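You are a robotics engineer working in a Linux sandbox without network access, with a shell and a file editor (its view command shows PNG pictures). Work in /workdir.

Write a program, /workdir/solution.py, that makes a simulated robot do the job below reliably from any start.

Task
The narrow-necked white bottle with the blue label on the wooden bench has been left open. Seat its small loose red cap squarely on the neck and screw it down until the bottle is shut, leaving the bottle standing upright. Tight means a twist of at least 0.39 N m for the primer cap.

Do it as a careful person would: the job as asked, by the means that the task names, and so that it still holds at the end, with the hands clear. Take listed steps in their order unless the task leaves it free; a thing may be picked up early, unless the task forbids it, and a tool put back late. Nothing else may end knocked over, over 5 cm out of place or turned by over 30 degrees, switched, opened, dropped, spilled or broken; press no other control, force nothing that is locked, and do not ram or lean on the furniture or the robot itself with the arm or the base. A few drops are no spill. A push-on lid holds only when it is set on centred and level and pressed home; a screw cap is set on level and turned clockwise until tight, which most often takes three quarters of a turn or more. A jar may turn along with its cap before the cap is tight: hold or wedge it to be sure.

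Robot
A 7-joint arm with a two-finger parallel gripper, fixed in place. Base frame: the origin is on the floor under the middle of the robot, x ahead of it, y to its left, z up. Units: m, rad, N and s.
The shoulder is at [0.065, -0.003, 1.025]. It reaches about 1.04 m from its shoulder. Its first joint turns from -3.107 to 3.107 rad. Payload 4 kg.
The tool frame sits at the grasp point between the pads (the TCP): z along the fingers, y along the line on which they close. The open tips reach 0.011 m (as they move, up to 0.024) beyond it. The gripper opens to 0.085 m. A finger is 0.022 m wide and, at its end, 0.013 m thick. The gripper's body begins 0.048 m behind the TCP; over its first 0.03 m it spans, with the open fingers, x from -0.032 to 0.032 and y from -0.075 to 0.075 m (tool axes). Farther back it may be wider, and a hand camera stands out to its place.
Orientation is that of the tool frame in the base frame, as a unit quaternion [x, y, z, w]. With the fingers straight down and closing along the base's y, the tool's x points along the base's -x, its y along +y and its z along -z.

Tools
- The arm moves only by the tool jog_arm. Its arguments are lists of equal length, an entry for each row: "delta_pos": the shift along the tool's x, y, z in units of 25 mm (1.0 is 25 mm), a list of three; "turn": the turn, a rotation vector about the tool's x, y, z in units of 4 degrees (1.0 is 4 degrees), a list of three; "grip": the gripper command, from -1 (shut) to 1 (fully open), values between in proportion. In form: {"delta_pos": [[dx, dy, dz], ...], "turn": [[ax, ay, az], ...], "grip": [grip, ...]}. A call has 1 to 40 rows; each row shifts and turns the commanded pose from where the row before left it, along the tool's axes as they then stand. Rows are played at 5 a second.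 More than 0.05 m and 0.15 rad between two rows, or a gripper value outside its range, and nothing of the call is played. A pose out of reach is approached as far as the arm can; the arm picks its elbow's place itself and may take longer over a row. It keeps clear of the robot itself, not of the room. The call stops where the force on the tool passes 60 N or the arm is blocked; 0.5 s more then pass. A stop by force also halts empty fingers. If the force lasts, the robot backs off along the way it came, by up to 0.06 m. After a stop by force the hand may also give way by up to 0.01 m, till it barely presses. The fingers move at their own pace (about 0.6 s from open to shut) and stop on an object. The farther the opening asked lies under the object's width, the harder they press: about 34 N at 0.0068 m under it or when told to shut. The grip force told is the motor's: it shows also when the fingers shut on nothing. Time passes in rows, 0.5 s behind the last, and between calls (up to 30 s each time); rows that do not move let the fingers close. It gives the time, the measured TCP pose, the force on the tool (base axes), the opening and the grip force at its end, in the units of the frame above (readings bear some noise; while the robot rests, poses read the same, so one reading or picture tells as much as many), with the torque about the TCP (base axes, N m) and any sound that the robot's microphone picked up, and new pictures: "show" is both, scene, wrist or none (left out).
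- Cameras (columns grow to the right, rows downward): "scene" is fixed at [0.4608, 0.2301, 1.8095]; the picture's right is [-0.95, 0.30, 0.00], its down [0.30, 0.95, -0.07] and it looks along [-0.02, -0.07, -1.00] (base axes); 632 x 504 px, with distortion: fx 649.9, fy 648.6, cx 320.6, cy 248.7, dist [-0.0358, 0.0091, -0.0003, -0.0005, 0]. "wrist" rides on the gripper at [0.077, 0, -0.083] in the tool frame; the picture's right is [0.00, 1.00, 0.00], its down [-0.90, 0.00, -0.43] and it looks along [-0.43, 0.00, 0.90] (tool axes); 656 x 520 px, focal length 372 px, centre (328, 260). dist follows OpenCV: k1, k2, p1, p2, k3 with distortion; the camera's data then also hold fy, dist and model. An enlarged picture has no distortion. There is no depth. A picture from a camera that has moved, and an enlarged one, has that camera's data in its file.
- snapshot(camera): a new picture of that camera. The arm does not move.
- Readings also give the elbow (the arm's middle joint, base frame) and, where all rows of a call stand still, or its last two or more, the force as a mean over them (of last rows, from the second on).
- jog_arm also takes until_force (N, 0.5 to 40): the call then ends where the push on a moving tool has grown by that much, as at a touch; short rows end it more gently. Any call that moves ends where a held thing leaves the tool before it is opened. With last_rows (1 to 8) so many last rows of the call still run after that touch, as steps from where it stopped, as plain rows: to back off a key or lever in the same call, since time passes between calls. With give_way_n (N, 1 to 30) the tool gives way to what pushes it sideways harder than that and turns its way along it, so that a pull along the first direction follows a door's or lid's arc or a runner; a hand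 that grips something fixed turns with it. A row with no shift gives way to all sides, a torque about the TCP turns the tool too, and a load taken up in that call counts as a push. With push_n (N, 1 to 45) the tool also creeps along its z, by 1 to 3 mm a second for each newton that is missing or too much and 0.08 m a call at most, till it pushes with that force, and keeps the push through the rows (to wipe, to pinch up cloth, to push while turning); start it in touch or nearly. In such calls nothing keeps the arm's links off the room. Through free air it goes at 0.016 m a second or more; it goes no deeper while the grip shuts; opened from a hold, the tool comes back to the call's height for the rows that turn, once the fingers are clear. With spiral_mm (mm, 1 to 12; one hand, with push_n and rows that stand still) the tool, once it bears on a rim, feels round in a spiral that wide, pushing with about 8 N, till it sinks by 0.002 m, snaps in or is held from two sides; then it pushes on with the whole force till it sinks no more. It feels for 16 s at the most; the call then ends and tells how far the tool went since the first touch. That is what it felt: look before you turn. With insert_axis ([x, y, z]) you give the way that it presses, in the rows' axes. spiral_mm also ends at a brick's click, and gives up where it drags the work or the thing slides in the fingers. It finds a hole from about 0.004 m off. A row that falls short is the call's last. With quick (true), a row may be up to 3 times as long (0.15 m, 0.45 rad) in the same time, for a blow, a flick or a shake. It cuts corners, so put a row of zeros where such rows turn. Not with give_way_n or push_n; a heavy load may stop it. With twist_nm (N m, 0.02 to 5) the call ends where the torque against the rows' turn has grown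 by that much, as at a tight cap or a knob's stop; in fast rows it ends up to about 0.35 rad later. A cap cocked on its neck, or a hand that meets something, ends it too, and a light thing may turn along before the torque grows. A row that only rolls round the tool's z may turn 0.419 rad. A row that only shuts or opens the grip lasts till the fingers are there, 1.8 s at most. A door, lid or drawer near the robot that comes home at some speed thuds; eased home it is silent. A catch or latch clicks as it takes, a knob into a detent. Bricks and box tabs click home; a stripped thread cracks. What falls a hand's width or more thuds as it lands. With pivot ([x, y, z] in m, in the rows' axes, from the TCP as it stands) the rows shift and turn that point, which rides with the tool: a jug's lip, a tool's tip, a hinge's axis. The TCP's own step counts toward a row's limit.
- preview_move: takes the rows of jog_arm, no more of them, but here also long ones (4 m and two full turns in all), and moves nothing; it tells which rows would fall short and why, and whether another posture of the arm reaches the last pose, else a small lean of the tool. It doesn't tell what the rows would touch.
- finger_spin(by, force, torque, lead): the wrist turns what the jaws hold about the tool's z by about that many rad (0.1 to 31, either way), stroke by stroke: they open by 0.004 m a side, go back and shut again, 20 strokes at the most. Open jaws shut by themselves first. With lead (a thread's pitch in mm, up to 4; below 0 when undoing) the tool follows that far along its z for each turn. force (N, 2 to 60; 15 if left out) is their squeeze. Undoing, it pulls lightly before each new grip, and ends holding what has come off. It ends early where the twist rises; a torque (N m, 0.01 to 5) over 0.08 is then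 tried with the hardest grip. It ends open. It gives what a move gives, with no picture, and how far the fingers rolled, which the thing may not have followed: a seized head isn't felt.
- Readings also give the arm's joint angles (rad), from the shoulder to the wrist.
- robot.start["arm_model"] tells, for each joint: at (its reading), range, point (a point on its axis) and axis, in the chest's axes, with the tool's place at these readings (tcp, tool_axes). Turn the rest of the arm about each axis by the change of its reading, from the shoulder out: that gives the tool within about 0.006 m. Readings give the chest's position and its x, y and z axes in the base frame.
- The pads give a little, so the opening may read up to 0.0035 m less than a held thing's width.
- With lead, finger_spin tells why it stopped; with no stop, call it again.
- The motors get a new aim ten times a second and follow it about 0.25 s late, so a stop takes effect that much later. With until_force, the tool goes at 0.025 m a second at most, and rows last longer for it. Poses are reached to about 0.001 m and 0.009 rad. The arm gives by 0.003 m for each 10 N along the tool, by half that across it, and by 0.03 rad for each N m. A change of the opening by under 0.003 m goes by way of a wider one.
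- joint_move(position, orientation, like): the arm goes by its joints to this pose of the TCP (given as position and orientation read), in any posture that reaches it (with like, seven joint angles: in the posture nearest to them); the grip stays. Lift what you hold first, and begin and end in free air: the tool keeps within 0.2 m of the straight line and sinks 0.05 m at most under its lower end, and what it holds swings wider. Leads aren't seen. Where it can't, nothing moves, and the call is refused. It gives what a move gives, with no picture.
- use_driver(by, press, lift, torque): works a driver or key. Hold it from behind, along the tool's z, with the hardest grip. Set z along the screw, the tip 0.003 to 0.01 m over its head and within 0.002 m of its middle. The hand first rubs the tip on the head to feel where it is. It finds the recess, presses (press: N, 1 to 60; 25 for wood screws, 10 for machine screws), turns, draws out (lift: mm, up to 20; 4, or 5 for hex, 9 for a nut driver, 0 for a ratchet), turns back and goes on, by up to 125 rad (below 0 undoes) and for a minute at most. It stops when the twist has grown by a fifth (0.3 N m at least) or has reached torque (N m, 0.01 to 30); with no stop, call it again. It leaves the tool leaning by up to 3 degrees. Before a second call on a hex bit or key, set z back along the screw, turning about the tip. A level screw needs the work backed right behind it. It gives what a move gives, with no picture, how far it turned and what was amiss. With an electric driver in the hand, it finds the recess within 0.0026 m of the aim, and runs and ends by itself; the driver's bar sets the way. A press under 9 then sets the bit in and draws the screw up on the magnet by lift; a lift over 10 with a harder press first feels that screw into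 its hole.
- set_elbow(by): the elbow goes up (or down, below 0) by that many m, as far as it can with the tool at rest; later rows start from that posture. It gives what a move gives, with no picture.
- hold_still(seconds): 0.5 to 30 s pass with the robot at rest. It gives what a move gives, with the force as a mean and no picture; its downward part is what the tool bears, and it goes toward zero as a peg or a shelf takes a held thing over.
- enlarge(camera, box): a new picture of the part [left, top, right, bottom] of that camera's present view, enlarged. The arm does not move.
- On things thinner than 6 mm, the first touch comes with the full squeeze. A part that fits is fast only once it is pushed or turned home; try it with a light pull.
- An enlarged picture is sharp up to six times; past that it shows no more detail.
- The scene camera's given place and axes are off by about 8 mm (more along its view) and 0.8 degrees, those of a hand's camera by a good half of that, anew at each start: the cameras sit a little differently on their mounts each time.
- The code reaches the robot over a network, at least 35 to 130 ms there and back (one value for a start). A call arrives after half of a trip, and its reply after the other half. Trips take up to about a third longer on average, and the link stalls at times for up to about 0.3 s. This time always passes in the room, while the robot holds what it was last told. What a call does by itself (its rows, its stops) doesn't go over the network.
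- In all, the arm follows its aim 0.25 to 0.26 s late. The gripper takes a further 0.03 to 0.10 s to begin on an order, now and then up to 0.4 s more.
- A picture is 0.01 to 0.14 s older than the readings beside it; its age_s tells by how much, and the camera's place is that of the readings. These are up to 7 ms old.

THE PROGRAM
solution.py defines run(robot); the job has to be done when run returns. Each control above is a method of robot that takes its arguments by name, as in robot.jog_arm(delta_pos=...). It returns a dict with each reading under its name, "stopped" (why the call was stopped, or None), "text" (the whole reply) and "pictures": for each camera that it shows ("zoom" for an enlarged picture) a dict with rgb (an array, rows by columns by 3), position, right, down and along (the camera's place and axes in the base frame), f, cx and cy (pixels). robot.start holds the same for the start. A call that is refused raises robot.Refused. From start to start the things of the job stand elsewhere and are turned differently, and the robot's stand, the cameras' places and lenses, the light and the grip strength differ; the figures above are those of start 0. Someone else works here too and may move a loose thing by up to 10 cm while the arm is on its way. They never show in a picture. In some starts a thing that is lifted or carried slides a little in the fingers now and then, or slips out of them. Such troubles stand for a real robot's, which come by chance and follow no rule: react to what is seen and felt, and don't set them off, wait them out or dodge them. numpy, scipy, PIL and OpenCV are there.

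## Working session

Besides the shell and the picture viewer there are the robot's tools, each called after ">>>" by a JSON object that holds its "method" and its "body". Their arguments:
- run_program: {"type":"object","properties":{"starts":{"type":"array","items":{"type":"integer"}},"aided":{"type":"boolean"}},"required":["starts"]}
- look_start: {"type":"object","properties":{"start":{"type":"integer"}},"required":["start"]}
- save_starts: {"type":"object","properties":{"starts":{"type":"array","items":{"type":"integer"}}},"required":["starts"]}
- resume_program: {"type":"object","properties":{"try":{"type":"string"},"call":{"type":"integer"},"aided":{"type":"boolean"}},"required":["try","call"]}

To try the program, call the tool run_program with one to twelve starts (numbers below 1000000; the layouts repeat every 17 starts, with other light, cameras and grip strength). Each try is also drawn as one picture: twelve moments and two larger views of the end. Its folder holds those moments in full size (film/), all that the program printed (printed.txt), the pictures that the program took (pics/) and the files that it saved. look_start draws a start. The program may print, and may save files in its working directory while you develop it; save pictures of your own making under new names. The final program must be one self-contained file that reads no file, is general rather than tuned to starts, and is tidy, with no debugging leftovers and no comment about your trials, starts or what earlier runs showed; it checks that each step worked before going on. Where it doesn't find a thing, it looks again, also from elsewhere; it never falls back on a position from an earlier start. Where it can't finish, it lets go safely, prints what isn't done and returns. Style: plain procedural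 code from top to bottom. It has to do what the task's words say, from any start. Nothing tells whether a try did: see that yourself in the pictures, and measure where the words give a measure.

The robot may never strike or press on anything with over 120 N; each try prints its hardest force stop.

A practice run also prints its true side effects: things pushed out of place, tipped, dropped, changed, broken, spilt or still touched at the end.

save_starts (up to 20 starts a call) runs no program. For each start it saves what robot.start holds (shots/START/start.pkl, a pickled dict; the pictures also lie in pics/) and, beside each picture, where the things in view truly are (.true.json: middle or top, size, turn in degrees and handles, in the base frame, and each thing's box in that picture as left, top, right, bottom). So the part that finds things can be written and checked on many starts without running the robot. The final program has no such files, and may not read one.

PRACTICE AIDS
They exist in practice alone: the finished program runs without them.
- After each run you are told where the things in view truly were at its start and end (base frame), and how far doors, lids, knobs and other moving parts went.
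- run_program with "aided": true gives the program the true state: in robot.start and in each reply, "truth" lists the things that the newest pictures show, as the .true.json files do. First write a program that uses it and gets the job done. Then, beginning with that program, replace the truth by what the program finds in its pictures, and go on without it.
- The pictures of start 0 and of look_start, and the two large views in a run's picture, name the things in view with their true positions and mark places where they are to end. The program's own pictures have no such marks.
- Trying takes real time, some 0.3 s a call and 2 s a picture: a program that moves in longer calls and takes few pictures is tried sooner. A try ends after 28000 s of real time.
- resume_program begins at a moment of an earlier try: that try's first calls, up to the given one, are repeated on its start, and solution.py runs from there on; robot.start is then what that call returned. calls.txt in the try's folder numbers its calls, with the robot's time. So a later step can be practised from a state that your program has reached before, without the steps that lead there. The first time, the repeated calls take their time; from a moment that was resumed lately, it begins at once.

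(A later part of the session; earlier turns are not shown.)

```bash
cd /workdir; ls runs/002_start4 runs/002_start4/pics; cut -c1-420 runs/002_start4/printed.txt | head -70; cat runs/002_start4/calls.txt | cut -c1-200 | head
```

```text
runs/002_start4:
calls.txt
film
film.png
log.pkl
pics
printed.txt
solution.py

runs/002_start4/pics:
000_scene.json
000_scene.png
000_wrist.json
000_wrist.png
001_scene.json
001_scene.png
001_wrist.json
001_wrist.png
002_wrist.json
002_wrist.png
003_zoom.json
003_zoom.png
004_wrist.json
004_wrist.png
005_wrist.json
005_wrist.png
006_wrist.json
006_wrist.png
008_scene.json
008_scene.png
008_wrist.json
008_wrist.png
009_wrist.json
009_wrist.png
010_scene.json
010_scene.png
010_wrist.json
010_wrist.png
011_scene.json
011_scene.png
011_wrist.json
011_wrist.png
012_scene.json
012_scene.png
012_wrist.json
012_wrist.png
014_wrist.json
014_wrist.png
015_wrist.json
015_wrist.png
016_wrist.json
016_wrist.png
018_wrist.json
018_wrist.png
019_wrist.json
019_wrist.png
020_wrist.json
020_wrist.png
021_wrist.json
021_wrist.png
022_wrist.json
022_wrist.png
024_wrist.json
024_wrist.png
025_wrist.json
025_wrist.png
026_wrist.json
026_wrist.png
027_wrist.json
027_wrist.png
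start: t=0.0 p=[0.4639, 0.0407, 1.1292] yaw=-0.0 tilt=0.00 F=[-0.2, 0.3, -0.3] T=[0.02, 0.01, 0.0] w=0.0853 g=0.0 j7=2.656 stop=None
[{'name': 'primer bottle', 'centre': [0.513, 0.176, 0.934], 'size': [0.06, 0.06, 0.168], 'yaw': -101.0, 'tilt': 0, 'foot_top_z': [0.85, 1.018]}, {'name': 'primer cap', 'centre': [0.622, 0.17, 0.858], 'size': [0.032, 0.032, 0.016], 'yaw': -45.0, 'tilt': 0, 'foot_top_z': [0.85, 0.866]}, {'name': 'wiping rag', 'centre': [0.789, 0.107, 0.851], 'corners': [[0.887, 0.105, 0.851], [0.774, 0.201, 0.851], [0.688, 0.107, 0.852
above: t=2.2 p=[0.5112, 0.1745, 1.1494] yaw=-0.0 tilt=0.00 F=[0.0, 0.1, 0.3] T=[-0.01, 0.02, -0.01] w=0.0853 g=0.1 j7=2.414 stop=None
     joints allow a turn about the tool's z of: [5.934, -0.873]
above2: t=3.2 p=[0.5155, 0.1766, 1.0728] yaw=-0.0 tilt=0.00 F=[0.6, -0.4, -0.4] T=[-0.04, 0.0, 0.03] w=0.0853 g=0.0 j7=2.365 stop=None
     joints allow a turn about the tool's z of: [5.934, -1.047]
2.60 times; it has an f, cx and cy of its own
cap1: t=4.5 p=[0.6196, 0.1678, 1.0691] yaw=0.1 tilt=0.26 F=[-0.1, 1.0, 0.9] T=[-0.04, 0.01, 0.02] w=0.0853 g=0.0 j7=2.553 stop=None
     joints allow a turn about the tool's z of: [5.934, -0.524]
cap2: t=6.7 p=[0.6246, 0.1709, 0.9298] yaw=0.1 tilt=0.26 F=[-0.6, -0.1, 0.8] T=[0.02, -0.02, -0.04] w=0.0554 g=0.2 j7=2.428 stop=None
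     joints allow a turn about the tool's z of: [6.283, -0.698]
cap3: t=9.4 p=[0.6213, 0.1716, 0.8773] yaw=-0.5 tilt=0.23 F=[0.6, -0.7, 1.5] T=[0.0, 0.14, -0.01] w=0.0554 g=0.0 j7=2.374 stop=None
     joints allow a turn about the tool's z of: [6.283, -0.873]
grip: t=11.0 p=[0.621, 0.1719, 0.8774] yaw=-0.3 tilt=0.34 F=[0.2, 0.5, 2.3] T=[-0.02, 0.14, 0.0] w=0.0314 g=33.7 j7=2.368 stop=None
     mean force: [0.33, -0.23, 0.88] | joints allow a turn about the tool's z of: [6.283, -0.873]
lift: t=13.6 p=[0.6256, 0.1704, 1.0786] yaw=0.1 tilt=0.26 F=[-0.2, 0.1, 0.5] T=[-0.01, -0.02, -0.03] w=0.0314 g=33.3 j7=2.576 stop=None
     joints allow a turn about the tool's z of: [5.934, -0.524]
{'name': 'primer cap', 'centre': [0.627, 0.17, 1.059], 'size': [0.032, 0.032, 0.016], 'yaw': -45.0, 'tilt': 1, 'foot_top_z': [1.051, 1.068]}
over: t=15.8 p=[0.5117, 0.1767, 1.0829] yaw=-0.0 tilt=0.32 F=[-0.1, 0.5, -0.1] T=[-0.01, 0.02, -0.02] w=0.0314 g=33.8 j7=2.365 stop=None
     joints allow a turn about the tool's z of: [5.934, -1.047]
[{'name': 'primer bottle', 'centre': [0.513, 0.176, 0.934], 'size': [0.06, 0.06, 0.168], 'yaw': -101.0, 'tilt': 0, 'foot_top_z': [0.85, 1.018]}, {'name': 'primer cap', 'centre': [0.513, 0.176, 1.064], 'size': [0.032, 0.032, 0.016], 'yaw': -45.0, 'tilt': 1, 'foot_top_z': [1.055, 1.072]}, {'name': 'rubber stamp', 'centre': [0.728, 0.347, 0.889], 'size': [0.062, 0.032, 0.078], 'yaw': -45.0, 'tilt': 0, 'foot_top_z': [0.8
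over2: t=17.4 p=[0.5117, 0.1755, 1.0558] yaw=0.1 tilt=0.34 F=[0.4, 0.2, -0.1] T=[0.01, 0.0, 0.01] w=0.0314 g=34.3 j7=2.347 stop=None
     joints allow a turn about the tool's z of: [5.934, -1.047]
[{'name': 'primer bottle', 'centre': [0.513, 0.176, 0.934], 'size': [0.06, 0.06, 0.168], 'yaw': -101.0, 'tilt': 0, 'foot_top_z': [0.85, 1.018]}, {'name': 'primer cap', 'centre': [0.513, 0.176, 1.036], 'size': [0.032, 0.032, 0.016], 'yaw': -45.0, 'tilt': 1, 'foot_top_z': [1.028, 1.045]}, {'name': 'rubber stamp', 'centre': [0.728, 0.347, 0.889], 'size': [0.062, 0.032, 0.078], 'yaw': -45.0, 'tilt': 0, 'foot_top_z': [0.8
touch: t=20.5 p=[0.5123, 0.1737, 1.0359] yaw=0.1 tilt=0.26 F=[0.0, 1.6, 1.0] T=[0.03, -0.02, 0.01] w=0.0314 g=33.2 j7=2.337 stop=stopped in row 12: the force on the tool changed by as much as was asked; the commanded pose now lies on the row's line, as far along as the tool got
     joints allow a turn about the tool's z of: [5.934, -1.047] | stopped in row 12: the force on the tool changed by as much as was asked; the commanded pose now lies on the row's line, as far along as the tool got
[{'name': 'primer bottle', 'centre': [0.514, 0.175, 0.934], 'size': [0.06, 0.06, 0.168], 'yaw': -101.0, 'tilt': 1, 'foot_top_z': [0.85, 1.019]}, {'name': 'primer cap', 'centre': [0.514, 0.174, 1.017], 'size': [0.032, 0.032, 0.016], 'yaw': -45.0, 'tilt': 1, 'foot_top_z': [1.008, 1.025]}, {'name': 'rubber stamp', 'centre': [0.728, 0.347, 0.889], 'size': [0.062, 0.032, 0.078], 'yaw': -45.0, 'tilt': 0, 'foot_top_z': [0.8
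press: t=22.2 p=[0.5126, 0.174, 1.0358] yaw=0.1 tilt=0.36 F=[-1.1, 0.6, 7.2] T=[-0.06, 0.13, -0.02] w=0.0314 g=33.3 j7=2.337 stop=None
     mean force: [-0.58, 0.4, 6.78] | joints allow a turn about the tool's z of: [5.934, -1.047]
turn: t=23.4 p=[0.5125, 0.1737, 1.0357] yaw=-23.9 tilt=0.26 F=[-0.2, 0.1, 9.7] T=[-0.14, 0.05, -0.03] w=0.0314 g=34.1 j7=1.976 stop=None
     joints allow a turn about the tool's z of: [5.585, -1.571]
      {'name': 'primer bottle', 'centre': [0.515, 0.175, 0.934], 'size': [0.06, 0.06, 0.168], 'yaw': -104.0, 'tilt': 1, 'foot_top_z': [0.85, 1.019]} {'name': 'primer cap', 'centre': [0.514, 0.173, 1.017], 'size': [0.032, 0.032, 0.016], 'yaw': -69.0, 'tilt': 1, 'foot_top_z': [1.008, 1.025]}
turn: t=24.7 p=[0.5125, 0.174, 1.0355] yaw=-48.2 tilt=0.32 F=[-0.3, -0.6, 8.8] T=[-0.09, 0.09, 0.0] w=0.0314 g=33.4 j7=1.606 stop=None
     joints allow a turn about the tool's z of: [5.236, -1.92]
      {'name': 'primer bottle', 'centre': [0.515, 0.174, 0.934], 'size': [0.06, 0.06, 0.168], 'yaw': -106.0, 'tilt': 1, 'foot_top_z': [0.85, 1.019]} {'name': 'primer cap', 'centre': [0.513, 0.173, 1.016], 'size': [0.032, 0.032, 0.016], 'yaw': -93.0, 'tilt': 1, 'foot_top_z': [1.008, 1.025]}
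turn: t=26.0 p=[0.5131, 0.1736, 1.0355] yaw=-72.0 tilt=0.26 F=[0.6, 0.5, 9.2] T=[-0.04, 0.15, 0.03] w=0.0314 g=34.1 j7=1.236 stop=None
     joints allow a turn about the tool's z of: [4.712, -2.443]
      {'name': 'primer bottle', 'centre': [0.515, 0.173, 0.934], 'size': [0.06, 0.06, 0.168], 'yaw': -110.0, 'tilt': 1, 'foot_top_z': [0.85, 1.019]} {'name': 'primer cap', 'centre': [0.514, 0.173, 1.016], 'size': [0.032, 0.032, 0.016], 'yaw': -117.0, 'tilt': 1, 'foot_top_z': [1.008, 1.025]}
turn: t=27.2 p=[0.5136, 0.1738, 1.0352] yaw=-96.2 tilt=0.26 F=[-0.3, -0.4, 8.8] T=[-0.11, 0.19, 0.03] w=0.0314 g=33.5 j7=0.86 stop=None
     joints allow a turn about the tool's z of: [4.363, -2.793]
      {'name': 'primer bottle', 'centre': [0.515, 0.173, 0.934], 'size': [0.06, 0.06, 0.168], 'yaw': -113.0, 'tilt': 1, 'foot_top_z': [0.85, 1.019]} {'name': 'primer cap', 'centre': [0.513, 0.173, 1.016], 'size': [0.032, 0.032, 0.016], 'yaw': -141.0, 'tilt': 1, 'foot_top_z': [1.007, 1.024]}
turn: t=28.5 p=[0.5139, 0.1733, 1.0348] yaw=-120.0 tilt=0.34 F=[0.3, 0.3, 8.1] T=[-0.02, 0.16, -0.02] w=0.0314 g=33.6 j7=0.49 stop=None
     joints allow a turn about the tool's z of: [4.538, -3.142]
      {'name': 'primer bottle', 'centre': [0.515, 0.172, 0.934], 'size': [0.06, 0.06, 0.168], 'yaw': -117.0, 'tilt': 1, 'foot_top_z': [0.85, 1.019]} {'name': 'primer cap', 'centre': [0.513, 0.172, 1.016], 'size': [0.032, 0.032, 0.016], 'yaw': -165.0, 'tilt': 1, 'foot_top_z': [1.007, 1.024]}
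turn: t=29.7 p=[0.5135, 0.1729, 1.0346] yaw=-144.1 tilt=0.58 F=[0.9, -2.1, 8.4] T=[-0.06, 0.04, 0.05] w=0.0314 g=34.1 j7=0.112 stop=None
     joints allow a turn about the tool's z of: [3.491, -3.665]
      {'name': 'primer bottle', 'centre': [0.514, 0.171, 0.934], 'size': [0.06, 0.06, 0.168], 'yaw': -120.0, 'tilt': 1, 'foot_top_z': [0.85, 1.019]} {'name': 'primer cap', 'centre': [0.513, 0.172, 1.015], 'size': [0.032, 0.032, 0.016], 'yaw': 171.0, 'tilt': 1, 'foot_top_z': [1.007, 1.024]}
turn: t=31.0 p=[0.5139, 0.1726, 1.0343] yaw=-168.2 tilt=0.34 F=[1.3, -1.2, 7.4] T=[-0.05, -0.02, 0.01] w=0.0314 g=34.2 j7=-0.271 stop=None
     joints allow a turn about the tool's z of: [3.142, -4.014]
      {'name': 'primer bottle', 'centre': [0.514, 0.171, 0.934], 'size': [0.06, 0.06, 0.168], 'yaw': -123.0, 'tilt': 1, 'foot_top_z': [0.85, 1.019]} {'name': 'primer cap', 'centre': [0.513, 0.172, 1.015], 'size': [0.032, 0.032, 0.016], 'yaw': 147.0, 'tilt': 1, 'foot_top_z': [1.007, 1.024]}
turn: t=32.3 p=[0.5137, 0.1725, 1.034] yaw=168.2 tilt=0.36 F=[0.1, -1.6, 7.3] T=[-0.03, 0.02, -0.01] w=0.0314 g=34.0 j7=-0.649 stop=None
     joints allow a turn about the tool's z of: [2.618, -4.538]
      {'name': 'primer bottle', 'centre': [0.513, 0.171, 0.934], 'size': [0.06, 0.06, 0.168], 'yaw': -127.0, 'tilt': 1, 'foot_top_z': [0.85, 1.019]} {'name': 'primer cap', 'centre': [0.513, 0.173, 1.015], 'size': [0.032, 0.032, 0.016], 'yaw': 123.0, 'tilt': 1, 'foot_top_z': [1.007, 1.023]}
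turn: t=33.6 p=[0.5134, 0.172, 1.0338] yaw=144.1 tilt=0.26 F=[-0.7, -1.5, 8.3] T=[-0.14, -0.04, 0.0] w=0.0314 g=34.1 j7=-1.031 stop=None
     joints allow a turn about the tool's z of: [2.269, -4.887]
      {'name': 'primer bottle', 'centre': [0.512, 0.172, 0.934], 'size': [0.06, 0.06, 0.168], 'yaw': -131.0, 'tilt': 1, 'foot_top_z': [0.85, 1.019]} {'name': 'primer cap', 'centre': [0.512, 0.173, 1.015], 'size': [0.032, 0.032, 0.016], 'yaw': 99.0, 'tilt': 1, 'foot_top_z': [1.006, 1.023]}
turn: t=34.8 p=[0.5128, 0.1726, 1.0336] yaw=120.2 tilt=0.26 F=[-0.8, -0.3, 8.2] T=[0.02, 0.01, 0.07] w=0.0314 g=33.6 j7=-1.415 stop=None
     joints allow a turn about the tool's z of: [2.443, -5.236]
      {'name': 'primer bottle', 'centre': [0.511, 0.174, 0.934], 'size': [0.06, 0.06, 0.168], 'yaw': -138.0, 'tilt': 1, 'foot_top_z': [0.85, 1.019]} {'name': 'primer cap', 'centre': [0.512, 0.174, 1.014], 'size': [0.032, 0.032, 0.016], 'yaw': 75.0, 'tilt': 1, 'foot_top_z': [1.006, 1.023]}
turn: t=36.0 p=[0.5129, 0.1733, 1.0334] yaw=96.0 tilt=0.46 F=[-2.2, -0.1, 8.1] T=[-0.08, 0.07, 0.01] w=0.0314 g=33.7 j7=-1.805 stop=None
     joints allow a turn about the tool's z of: [1.396, -5.76]
      {'name': 'primer bottle', 'centre': [0.512, 0.175, 0.934], 'size': [0.06, 0.06, 0.168], 'yaw': -143.0, 'tilt': 1, 'foot_top_z': [0.85, 1.019]} {'name': 'primer cap', 'centre': [0.513, 0.175, 1.014], 'size': [0.032, 0.032, 0.016], 'yaw': 51.0, 'tilt': 1, 'foot_top_z': [1.006, 1.023]}
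turn: t=37.3 p=[0.5132, 0.1735, 1.0332] yaw=71.9 tilt=0.47 F=[0.4, 0.8, 7.3] T=[0.03, -0.04, 0.01] w=0.0314 g=34.4 j7=-2.19 stop=None
     joints allow a turn about the tool's z of: [1.047, -6.109]
      {'name': 'primer bottle', 'centre': [0.513, 0.176, 0.934], 'size': [0.06, 0.06, 0.168], 'yaw': -148.0, 'tilt': 1, 'foot_top_z': [0.85, 1.019]} {'name': 'primer cap', 'centre': [0.514, 0.175, 1.014], 'size': [0.032, 0.032, 0.016], 'yaw': 27.0, 'tilt': 1, 'foot_top_z': [1.006, 1.022]}
1 2.2 s jog_arm
2 3.2 s jog_arm
3 3.3 s enlarge
4 4.5 s jog_arm
5 6.7 s jog_arm
6 9.4 s jog_arm
7 11.0 s jog_arm
8 13.6 s jog_arm
9 15.8 s jog_arm
10 17.4 s jog_arm
```

View /workdir/runs/002_start4/film.png

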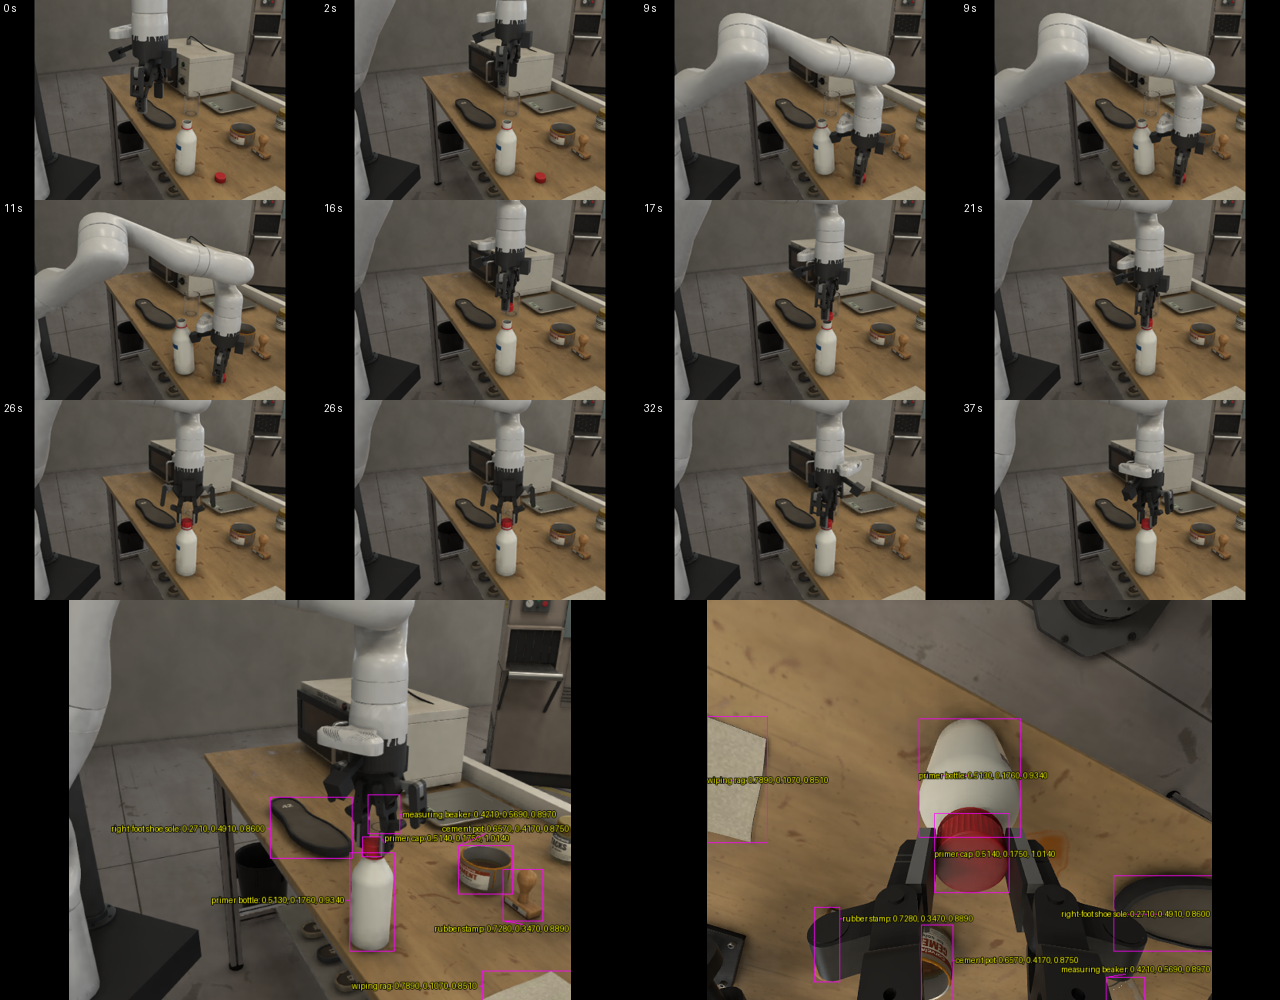

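```bash
cd /workdir; cat > dev/mont.py <<'E'
import sys,cv2,numpy as np
out=sys.argv[1]; cols=int(sys.argv[2]); ims=[]
for f in sys.argv[3:]:
    im=cv2.imread(f); im=cv2.resize(im,(656,520)) if im.shape[:2]!=(520,656) else im
    cv2.putText(im,'/'.join(f.split('/')[-3::2]),(5,20),0,0.6,(0,255,0),1); ims.append(im)
while len(ims)%cols: ims.append(np.zeros_like(ims[0]))
cv2.imwrite(out,np.vstack([np.hstack(ims[i:i+cols]) for i in range(0,len(ims),cols)]))
E
P=runs/002_start4/pics; python3 dev/mont.py dev/a.png 3 $P/001_wrist.png $P/002_wrist.png $P/003_zoom.png $P/005_wrist.png $P/006_wrist.png $P/008_wrist.png $P/010_wrist.png $P/011_wrist.png $P/012_wrist.png; cat $P/003_zoom.json; python3 -c "
import cv2;print(cv2.imread('$P/003_zoom.png').shape)"
```

```text
{"position": [0.4386, 0.1762, 1.1553], "right": [0.0009, 1.0, -0.0009], "down": [0.9024, -0.0004, 0.4308], "along": [0.4308, -0.0012, -0.9024], "f": 967.6, "cx": 328.0, "cy": 260.0, "age_s": 0.022}(520, 656, 3)
```

View /workdir/dev/a.png

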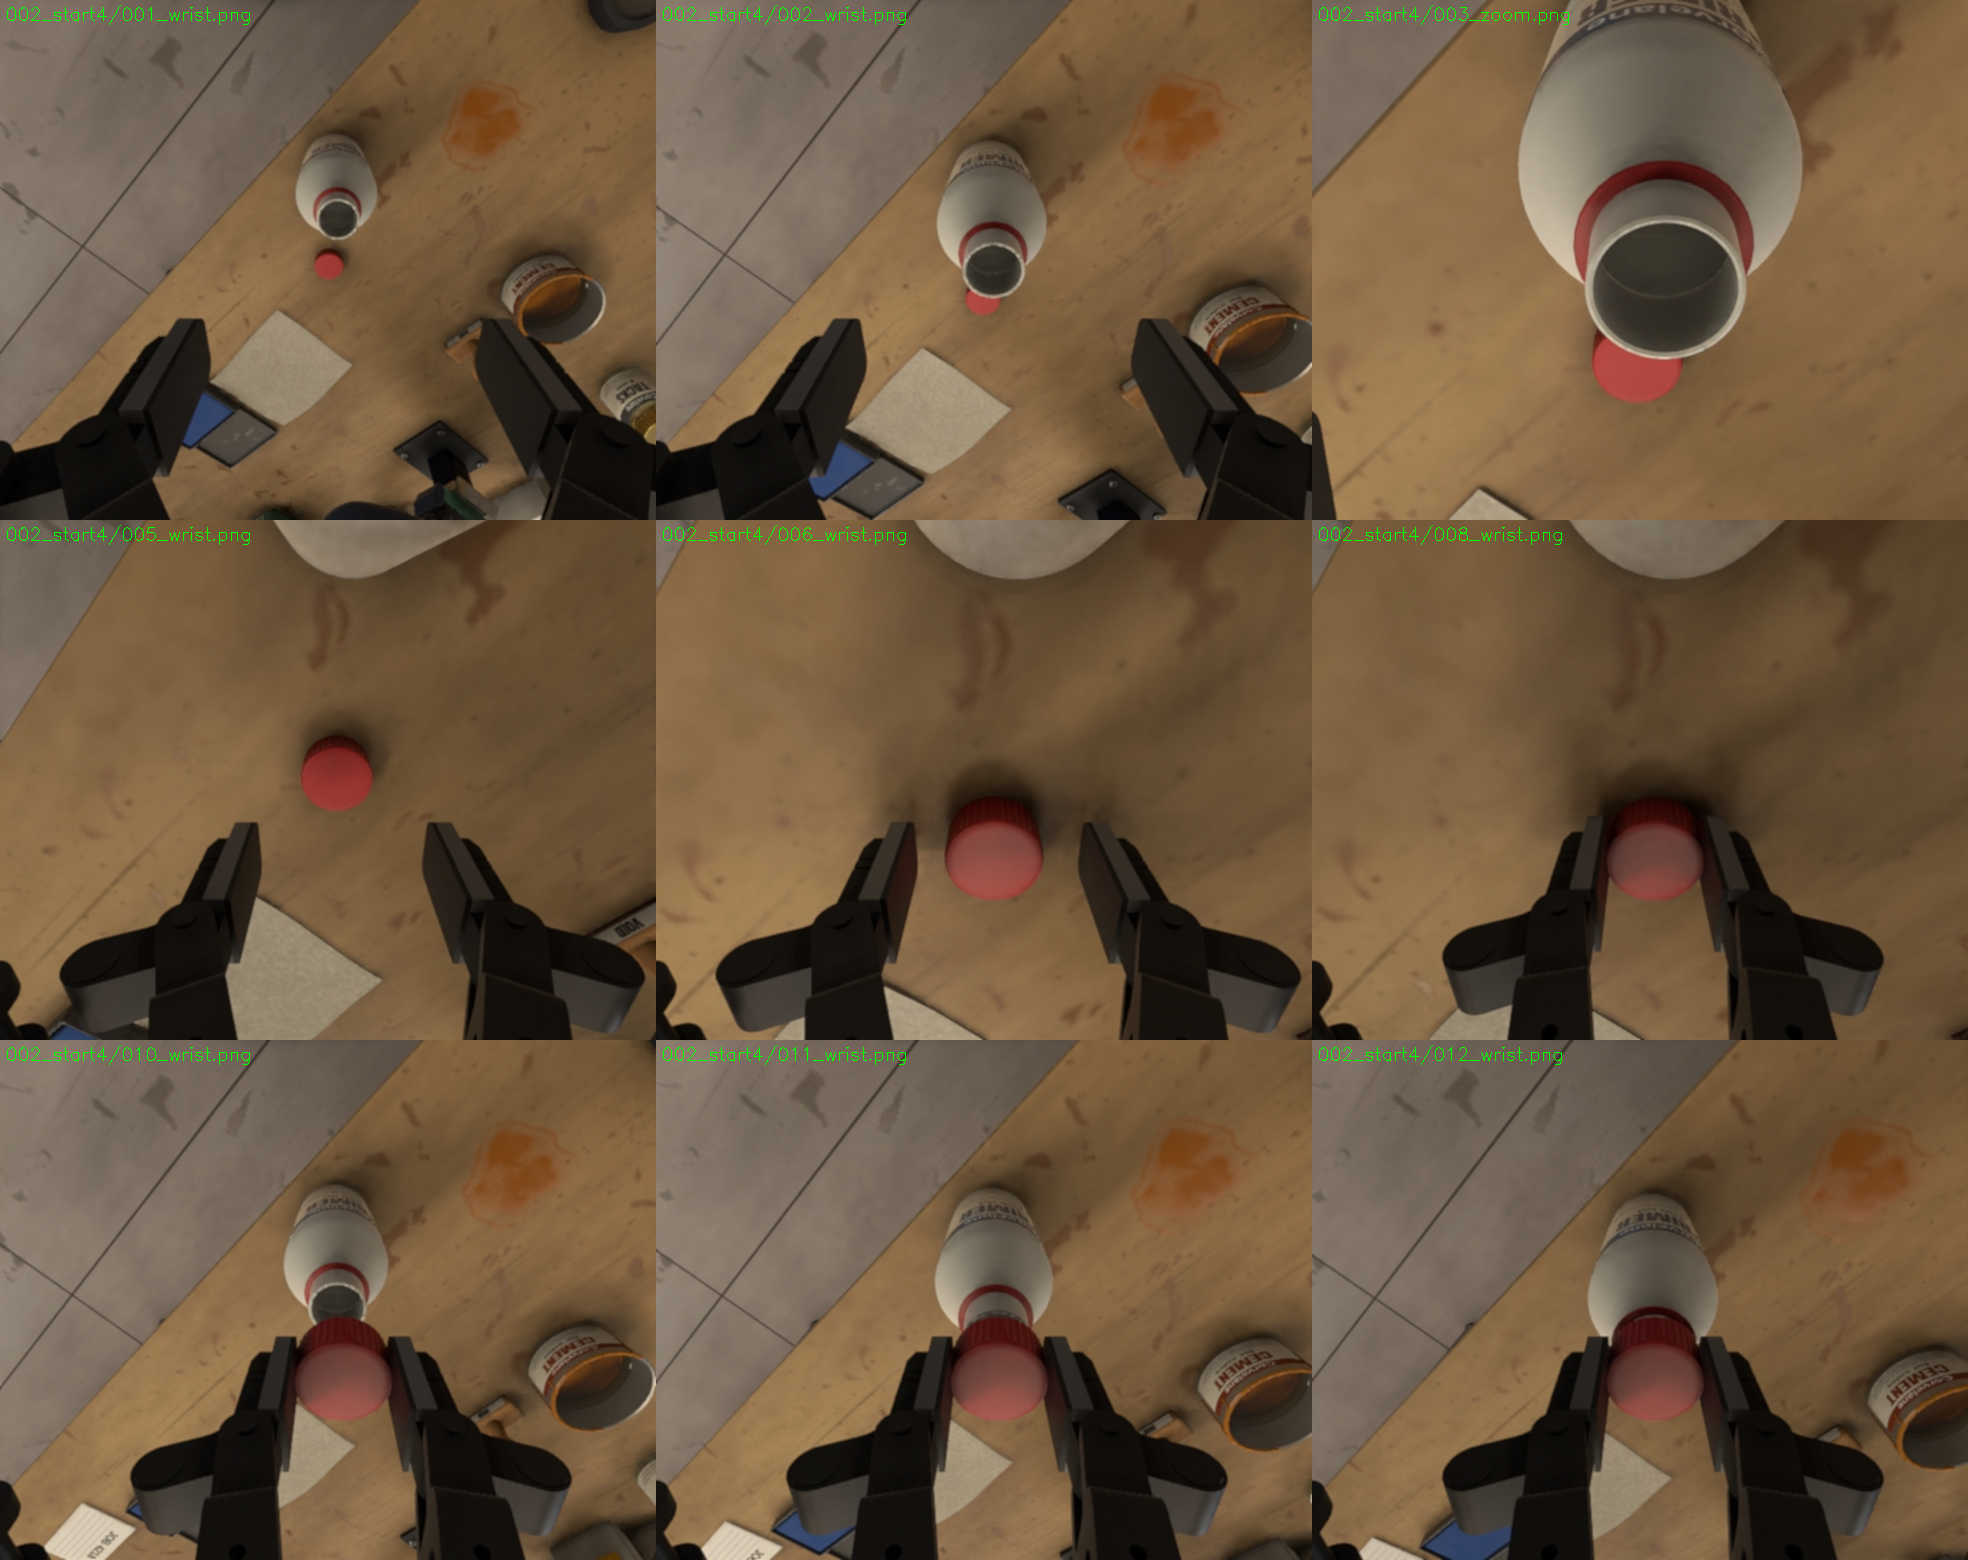

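```bash
cd /workdir; cat > dev/lib1.py <<'E'
import pickle
import numpy as np
from scipy.spatial.transform import Rotation as Rot

LOG = []
S = {}
def note(tag, r):
    R = Rot.from_quat(r["orientation"]).as_matrix()
    yaw = np.degrees(np.arctan2(-R[1, 0], -R[0, 0]))
    err = (np.array(r["position"]) - S["p"]) * 1000 if "p" in S else np.zeros(3)
    print(f"{tag}: t={r['time']} p={r['position']} e={np.round(err,1)} yaw={yaw:.1f} lean={np.round(np.degrees(R[:2,2]),2)} F={r['ft_force']} T={r['wrist_torque']} w={r['width']} g={r['grasp_force']} j7={r['joint angles'][6]}")
    std = ("time","position","orientation","ft_force","wrist_torque","width","grasp_force","joint angles","elbow","chest","joints allow")
    extra = [l for l in r["text"].split("\n") if not l.startswith(std)]
    if extra: print("    ", " | ".join(extra)[:600])
    LOG.append((tag, r))
    S["r"] = r
    return r

def sync(r):
    S["p"] = np.array(r["position"]); S["R"] = Rot.from_quat(r["orientation"])

def down(yaw):
    return Rot.from_euler("z", yaw).as_matrix() @ np.diag([-1.0, 1.0, -1.0])

def rows_to(pos, R1, grip, step=0.04, astep=0.13, rest=0):
    p0 = S["p"]; R0 = S["R"]
    rv = (R0.inv() * Rot.from_matrix(R1)).as_rotvec()
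    d = np.array(pos) - p0
    n = int(max(1, np.ceil(np.linalg.norm(d) / step), np.ceil(np.linalg.norm(rv) / astep)))
    dp = [((R0 * Rot.from_rotvec(rv * i / n)).inv().apply(d / n) / 0.025).tolist() for i in range(n)]
    S["p"] = np.array(pos, float); S["R"] = Rot.from_matrix(R1)
    return dict(delta_pos=dp + [[0,0,0]]*rest, turn=[(np.degrees(rv / n) / 4).tolist()] * n + [[0,0,0]]*rest, grip=[grip] * (n+rest))

def go(robot, pos, R1, grip, tag="go", step=0.04, rest=0, **kw):
    return note(tag, robot.jog_arm(**rows_to(pos, R1, grip, step, rest=rest), **kw))

def trim(robot, pos, grip, n=3, **kw):
    for i in range(n):
        e = np.array(pos) - S["r"]["position"]
        if np.linalg.norm(e) < 0.0003: break
        go(robot, S["p"] + e, S["R"].as_matrix(), grip, "trim", rest=2, **kw)

def still(robot, n, grip, tag="still", **kw):
    return note(tag, robot.jog_arm(delta_pos=[[0, 0, 0]] * n, turn=[[0, 0, 0]] * n, grip=[grip] * n, **kw))

def roll(robot, deg, n, grip, tag="roll", **kw):
    S["R"] = S["R"] * Rot.from_euler("z", deg, degrees=True)
    return note(tag, robot.jog_arm(delta_pos=[[0, 0, 0]] * n, turn=[[0, 0, deg/n/4]] * n, grip=[grip] * n, **kw))

def truth(r, name):
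    for th in r.get("truth") or []:
        if th["name"] == name: return th
def tt(r):
    print("      TRUE", [(t["centre"], t["yaw"], t["tilt"]) for t in (truth(r, "primer bottle"), truth(r, "primer cap")) if t])
def dump():
    pickle.dump(LOG, open("log.pkl", "wb"))
E
cat dev/lib1.py > solution.py; cat >> solution.py <<'E'

def run(robot):
    r = note("start", robot.start); sync(r)
    try:
        b = np.array(truth(r, "primer bottle")["centre"]); c = np.array(truth(r, "primer cap")["centre"])
        Y = down(np.radians(-90))
        r = go(robot, [c[0], c[1], 1.12], Y, 1, "above")
        for i in range(3): r = note("hold", robot.hold_still(seconds=0.5))
        r = go(robot, [c[0], c[1], 0.91], Y, 0.3, "cap2", rest=2)
        for i in range(2): r = note("hold", robot.hold_still(seconds=0.5))
        trim(robot, [c[0], c[1], 0.91], 0.3)
        r = go(robot, S["p"] + [0, 0, -0.034], Y, 0.3, "cap3", step=0.01, rest=2)
        trim(robot, [c[0], c[1], 0.876], 0.3)
        r = still(robot, 2, -1, "grip", show="wrist"); tt(r)
        r = go(robot, [c[0], c[1], 1.07], Y, -1, "lift")
        r = go(robot, [b[0], b[1], 1.05], down(np.radians(20)), -1, "over", rest=2)
        trim(robot, [b[0], b[1], 1.045], -1)
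        r = note("snap", robot.snapshot(camera="wrist")) if False else still(robot, 2, -1, show="wrist"); tt(r)
        r = still(robot, 10, -1, "press", push_n=5, show="wrist"); tt(r)
        r = still(robot, 10, -1, "press", push_n=15, show="wrist"); tt(r)
        for i in range(5):
            r = roll(robot, 60, 6, -1, push_n=15, twist_nm=0.3, show="wrist"); tt(r)
    finally:
        dump()
E
```

```text
(no output)
```

>>> {"method": "run_program", "body": {"starts": [4], "aided": true}}

```text
start 4: the program ran to its end; ended at 48 s after 28 calls; force stops 0; side effects: primer/cap is still touched; picture: runs/003_start4/film.png
truly, at the start (base frame, m): primer bottle middle [0.513, 0.176, 0.934], turned -101.0 degrees; primer cap middle [0.622, 0.17, 0.858], turned -45.0 degrees; wiping rag middle [0.789, 0.107, 0.851]
truly, at the end (base frame, m): primer bottle middle [0.514, 0.176, 0.934], turned -143.0 degrees; primer cap middle [0.514, 0.176, 1.014], turned 125.0 degrees; rubber stamp middle [0.728, 0.347, 0.889], turned -45.0 degrees; cement pot middle [0.657, 0.417, 0.875], turned -45.0 degrees; wiping rag middle [0.789, 0.107, 0.851]; measuring beaker middle [0.421, 0.569, 0.897], turned -45.0 degrees; right-foot shoe sole middle [0.271, 0.491, 0.86], turned -42.0 degrees
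0.4] T=[-0.02, 0.02, 0.02] w=0.0312 g=34.5 j7=2.639
     mean force: [-0.14, 0.19, 0.04]
trim: t=29.3 p=[0.5131, 0.1767, 1.0442] e=[-0.3 -0.6  0. ] yaw=20.0 lean=[-0.13  0.09] F=[0.5, 0.5, 1.3] T=[0.0, -0.01, -0.03] w=0.0312 g=33.9 j7=2.637
     mean force: [-0.02, -0.25, 0.26]
trim: t=30.5 p=[0.5131, 0.1764, 1.0457] e=[-0.2 -0.2  0.7] yaw=20.0 lean=[-0.04  0.23] F=[0.4, -0.7, 1.0] T=[-0.03, -0.02, -0.01] w=0.0312 g=33.5 j7=2.639
     mean force: [0.08, -0.19, -0.01]
still: t=31.5 p=[0.5131, 0.1764, 1.0455] e=[-0.2 -0.2  0.5] yaw=20.0 lean=[-0.13  0.09] F=[-0.1, 0.7, -0.2] T=[0.02, 0.0, 0.02] w=0.0312 g=34.0 j7=2.639
     mean force: [-0.09, -0.01, -0.3]
      TRUE [([0.513, 0.176, 0.934], -101.0, 0), ([0.513, 0.177, 1.028], 65.0, 0)]
press: t=34.1 p=[0.5128, 0.177, 1.0436] e=[-0.5  0.4 -1.4] yaw=19.9 lean=[0.11 0.02] F=[-0.3, -0.1, 6.7] T=[-0.08, 0.0, 0.03] w=0.0312 g=34.1 j7=2.632
     mean force: [-0.42, -0.33, 4.07]
      TRUE [([0.513, 0.176, 0.934], -101.0, 0), ([0.514, 0.177, 1.026], 65.0, 0)]
press: t=36.7 p=[0.5131, 0.1771, 1.0434] e=[-0.2  0.5 -1.6] yaw=19.9 lean=[ 0.36 -0.05] F=[-1.9, 0.2, 16.0] T=[-0.23, 0.06, -0.02] w=0.0312 g=33.7 j7=2.63
     mean force: [-1.27, -0.83, 13.91]
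      TRUE [([0.513, 0.176, 0.934], -101.0, 0), ([0.514, 0.177, 1.026], 65.0, 0)]
roll: t=38.9 p=[0.5128, 0.1771, 1.0338] e=[ -0.5   0.5 -11.2] yaw=-40.0 lean=[ 0.11 -0.04] F=[-2.0, -1.1, 14.6] T=[-0.12, 0.26, 0.04] w=0.0312 g=34.3 j7=1.716
      TRUE [([0.513, 0.177, 0.934], -108.0, 0), ([0.513, 0.177, 1.016], 5.0, 0)]
roll: t=41.1 p=[0.5133, 0.1769, 1.0329] e=[ -0.    0.3 -12.1] yaw=-100.0 lean=[ 0.16 -0.01] F=[-1.4, -1.4, 15.3] T=[-0.11, 0.33, -0.01] w=0.0312 g=33.9 j7=0.789
      TRUE [([0.513, 0.177, 0.934], -108.0, 0), ([0.513, 0.177, 1.015], -55.0, 0)]
roll: t=43.3 p=[0.5136, 0.1766, 1.0323] e=[  0.3   0.  -12.7] yaw=-160.1 lean=[0.45 0.08] F=[-0.1, 0.1, 15.2] T=[-0.01, 0.19, 0.03] w=0.0312 g=34.1 j7=-0.155
      TRUE [([0.513, 0.176, 0.934], -108.0, 0), ([0.513, 0.176, 1.015], -115.0, 0)]
roll: t=45.5 p=[0.5135, 0.1763, 1.0315] e=[  0.2  -0.3 -13.5] yaw=139.8 lean=[ 0.43 -0.16] F=[0.1, -0.9, 12.8] T=[-0.17, 0.17, -0.01] w=0.0312 g=34.0 j7=-1.114
      TRUE [([0.513, 0.176, 0.934], -108.0, 0), ([0.513, 0.176, 1.014], -175.0, 0)]
roll: t=47.7 p=[0.5136, 0.176, 1.0312] e=[  0.3  -0.6 -13.8] yaw=80.1 lean=[0.41 0.05] F=[-0.7, -0.6, 14.3] T=[-0.1, 0.31, 0.15] w=0.0312 g=33.3 j7=-2.066
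      TRUE [([0.514, 0.176, 0.934], -143.0, 0), ([0.514, 0.176, 1.014], 125.0, 0)]
```

```bash
cd /workdir; cat $(ls -d runs/* | tail -1)/printed.txt
```

```text
start: t=0.0 p=[0.4639, 0.0407, 1.1292] e=[0. 0. 0.] yaw=-0.0 lean=[0. 0.] F=[-0.2, 0.3, -0.3] T=[0.02, 0.01, 0.0] w=0.0853 g=0.0 j7=2.656
above: t=3.2 p=[0.6232, 0.1715, 1.1184] e=[ 1.2  1.5 -1.6] yaw=-90.1 lean=[0.08 0.24] F=[-0.3, 0.8, -0.3] T=[0.0, 0.0, -0.03] w=0.0853 g=0.0 j7=1.124
hold: t=4.3 p=[0.6233, 0.1706, 1.1191] e=[ 1.3  0.6 -0.9] yaw=-89.9 lean=[0.24 0.24] F=[0.6, -0.6, -0.4] T=[0.0, -0.01, 0.0] w=0.0853 g=0.0 j7=1.129
     mean force: [-0.18, 0.01, 0.28]
hold: t=5.4 p=[0.6233, 0.1706, 1.1193] e=[ 1.3  0.6 -0.7] yaw=-89.9 lean=[0.24 0.24] F=[0.5, 0.1, -0.3] T=[0.0, -0.02, 0.01] w=0.0853 g=0.0 j7=1.129
     mean force: [-0.07, -0.28, 0.05]
hold: t=6.5 p=[0.6233, 0.1706, 1.1192] e=[ 1.3  0.6 -0.8] yaw=-89.9 lean=[0.24 0.24] F=[0.8, 0.7, -0.4] T=[0.0, 0.01, 0.0] w=0.0853 g=0.0 j7=1.129
     mean force: [0.05, 0.15, 0.06]
cap2: t=8.7 p=[0.6223, 0.1695, 0.911] e=[ 0.3 -0.5  1. ] yaw=-89.9 lean=[0.16 0.  ] F=[0.2, -0.3, -0.8] T=[-0.01, 0.03, 0.02] w=0.055 g=0.1 j7=0.977
     mean force: [-0.01, -0.06, -1.01]
hold: t=9.8 p=[0.6223, 0.1696, 0.9114] e=[ 0.3 -0.4  1.4] yaw=-89.9 lean=[0.16 0.  ] F=[0.3, 0.5, 1.2] T=[0.01, -0.01, -0.02] w=0.055 g=0.0 j7=0.977
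     mean force: [0.01, -0.06, -0.06]
hold: t=10.9 p=[0.6223, 0.1696, 0.9113] e=[ 0.3 -0.4  1.3] yaw=-89.9 lean=[0.16 0.  ] F=[-0.2, 1.5, 0.6] T=[0.03, 0.01, 0.0] w=0.055 g=0.0 j7=0.977
     mean force: [-0.07, -0.04, -0.25]
trim: t=12.1 p=[0.6219, 0.1708, 0.909] e=[0.2 0.4 0.3] yaw=-89.9 lean=[0.16 0.  ] F=[-1.0, 0.4, -0.4] T=[-0.01, -0.01, 0.02] w=0.055 g=0.0 j7=0.974
     mean force: [-0.02, -0.15, -0.06]
trim: t=13.3 p=[0.622, 0.1698, 0.9105] e=[0.2 0.2 0.8] yaw=-89.9 lean=[0.16 0.  ] F=[-0.6, 1.1, -0.1] T=[-0.01, 0.0, 0.03] w=0.055 g=0.2 j7=0.976
     mean force: [0.31, -0.1, 0.19]
trim: t=14.5 p=[0.622, 0.1698, 0.9104] e=[ 0.2 -0.   1.2] yaw=-89.9 lean=[0.16 0.  ] F=[-0.7, 0.2, 0.4] T=[-0.07, -0.01, 0.0] w=0.055 g=0.1 j7=0.976
     mean force: [0.24, -0.24, -0.29]
cap3: t=16.3 p=[0.6208, 0.1698, 0.8756] e=[-1.  -0.   0.4] yaw=-89.9 lean=[0.16 0.  ] F=[-0.8, -0.1, 0.4] T=[-0.03, 0.0, 0.0] w=0.055 g=0.1 j7=0.958
     mean force: [0.29, 0.12, 0.0]
trim: t=17.5 p=[0.6218, 0.1703, 0.8758] e=[-1.2  0.3  0.2] yaw=-89.9 lean=[0.16 0.  ] F=[-0.3, 0.5, -0.1] T=[0.0, -0.03, 0.04] w=0.055 g=0.0 j7=0.958
     mean force: [-0.05, -0.02, -0.21]
trim: t=18.7 p=[0.6229, 0.1698, 0.8758] e=[-0.3  0.1  0. ] yaw=-89.9 lean=[0.16 0.  ] F=[0.3, -0.7, 0.8] T=[0.01, 0.01, 0.0] w=0.055 g=0.0 j7=0.962
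     mean force: [-0.21, 0.14, -0.21]
trim: t=19.9 p=[0.6218, 0.1704, 0.8758] e=[-0.5  0.5 -0.2] yaw=-89.9 lean=[0.16 0.  ] F=[0.2, 0.0, -0.4] T=[0.0, 0.02, -0.01] w=0.055 g=0.0 j7=0.958
     mean force: [-0.38, -0.28, -0.21]
grip: t=21.3 p=[0.6217, 0.1704, 0.8758] e=[-0.6  0.5 -0.2] yaw=-89.9 lean=[0.16 0.  ] F=[-0.4, 0.3, -1.0] T=[-0.02, -0.01, 0.01] w=0.0312 g=34.0 j7=0.958
     mean force: [0.05, -0.03, -0.28]
      TRUE [([0.513, 0.176, 0.934], -101.0, 0), ([0.622, 0.17, 0.858], -45.0, 0)]
lift: t=22.9 p=[0.6169, 0.1716, 1.0715] e=[-5.1  1.6  1.5] yaw=-89.9 lean=[0.08 0.08] F=[0.1, -0.7, -1.0] T=[0.0, 0.0, -0.02] w=0.0312 g=33.7 j7=1.063
over: t=26.9 p=[0.5131, 0.1756, 1.0507] e=[ 0.1 -0.4  0.7] yaw=20.1 lean=[-0.15  0.21] F=[-0.5, 0.9, -0.3] T=[0.01, 0.0, -0.01] w=0.0312 g=33.3 j7=2.644
     mean force: [-0.08, -0.23, 0.04]
trim: t=28.1 p=[0.5125, 0.1751, 1.0451] e=[-0.4 -1.3  0.8] yaw=20.0 lean=[-0.13  0.09] F=[-0.4, 0.6, -0.4] T=[-0.02, 0.02, 0.02] w=0.0312 g=34.5 j7=2.639
     mean force: [-0.14, 0.19, 0.04]
trim: t=29.3 p=[0.5131, 0.1767, 1.0442] e=[-0.3 -0.6  0. ] yaw=20.0 lean=[-0.13  0.09] F=[0.5, 0.5, 1.3] T=[0.0, -0.01, -0.03] w=0.0312 g=33.9 j7=2.637
     mean force: [-0.02, -0.25, 0.26]
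trim: t=30.5 p=[0.5131, 0.1764, 1.0457] e=[-0.2 -0.2  0.7] yaw=20.0 lean=[-0.04  0.23] F=[0.4, -0.7, 1.0] T=[-0.03, -0.02, -0.01] w=0.0312 g=33.5 j7=2.639
     mean force: [0.08, -0.19, -0.01]
still: t=31.5 p=[0.5131, 0.1764, 1.0455] e=[-0.2 -0.2  0.5] yaw=20.0 lean=[-0.13  0.09] F=[-0.1, 0.7, -0.2] T=[0.02, 0.0, 0.02] w=0.0312 g=34.0 j7=2.639
     mean force: [-0.09, -0.01, -0.3]
      TRUE [([0.513, 0.176, 0.934], -101.0, 0), ([0.513, 0.177, 1.028], 65.0, 0)]
press: t=34.1 p=[0.5128, 0.177, 1.0436] e=[-0.5  0.4 -1.4] yaw=19.9 lean=[0.11 0.02] F=[-0.3, -0.1, 6.7] T=[-0.08, 0.0, 0.03] w=0.0312 g=34.1 j7=2.632
     mean force: [-0.42, -0.33, 4.07]
      TRUE [([0.513, 0.176, 0.934], -101.0, 0), ([0.514, 0.177, 1.026], 65.0, 0)]
press: t=36.7 p=[0.5131, 0.1771, 1.0434] e=[-0.2  0.5 -1.6] yaw=19.9 lean=[ 0.36 -0.05] F=[-1.9, 0.2, 16.0] T=[-0.23, 0.06, -0.02] w=0.0312 g=33.7 j7=2.63
     mean force: [-1.27, -0.83, 13.91]
      TRUE [([0.513, 0.176, 0.934], -101.0, 0), ([0.514, 0.177, 1.026], 65.0, 0)]
roll: t=38.9 p=[0.5128, 0.1771, 1.0338] e=[ -0.5   0.5 -11.2] yaw=-40.0 lean=[ 0.11 -0.04] F=[-2.0, -1.1, 14.6] T=[-0.12, 0.26, 0.04] w=0.0312 g=34.3 j7=1.716
      TRUE [([0.513, 0.177, 0.934], -108.0, 0), ([0.513, 0.177, 1.016], 5.0, 0)]
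roll: t=41.1 p=[0.5133, 0.1769, 1.0329] e=[ -0.    0.3 -12.1] yaw=-100.0 lean=[ 0.16 -0.01] F=[-1.4, -1.4, 15.3] T=[-0.11, 0.33, -0.01] w=0.0312 g=33.9 j7=0.789
      TRUE [([0.513, 0.177, 0.934], -108.0, 0), ([0.513, 0.177, 1.015], -55.0, 0)]
roll: t=43.3 p=[0.5136, 0.1766, 1.0323] e=[  0.3   0.  -12.7] yaw=-160.1 lean=[0.45 0.08] F=[-0.1, 0.1, 15.2] T=[-0.01, 0.19, 0.03] w=0.0312 g=34.1 j7=-0.155
      TRUE [([0.513, 0.176, 0.934], -108.0, 0), ([0.513, 0.176, 1.015], -115.0, 0)]
roll: t=45.5 p=[0.5135, 0.1763, 1.0315] e=[  0.2  -0.3 -13.5] yaw=139.8 lean=[ 0.43 -0.16] F=[0.1, -0.9, 12.8] T=[-0.17, 0.17, -0.01] w=0.0312 g=34.0 j7=-1.114
      TRUE [([0.513, 0.176, 0.934], -108.0, 0), ([0.513, 0.176, 1.014], -175.0, 0)]
roll: t=47.7 p=[0.5136, 0.176, 1.0312] e=[  0.3  -0.6 -13.8] yaw=80.1 lean=[0.41 0.05] F=[-0.7, -0.6, 14.3] T=[-0.1, 0.31, 0.15] w=0.0312 g=33.3 j7=-2.066
      TRUE [([0.514, 0.176, 0.934], -143.0, 0), ([0.514, 0.176, 1.014], 125.0, 0)]
```

```bash
cd /workdir; cat dev/lib1.py > solution.py; cat >> solution.py <<'E'

def tz(robot, n=5):
    T = [robot.hold_still(seconds=0.5) for i in range(n)]
    print("      meanT", np.round(np.mean([t["wrist_torque"] for t in T], 0), 3), np.round(np.mean([t["ft_force"] for t in T], 0), 1))

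def run(robot):
    r = note("start", robot.start); sync(r)
    try:
        tz(robot)
        for push in (25, 35, 45):
            r = still(robot, 8, -1, "press", push_n=push, show="wrist"); tt(r)
            for i in range(2):
                r = roll(robot, 9, 3, -1, push_n=push, show="wrist"); tt(r)
                tz(robot)
    finally:
        dump()
E
```

```text
(no output)
```

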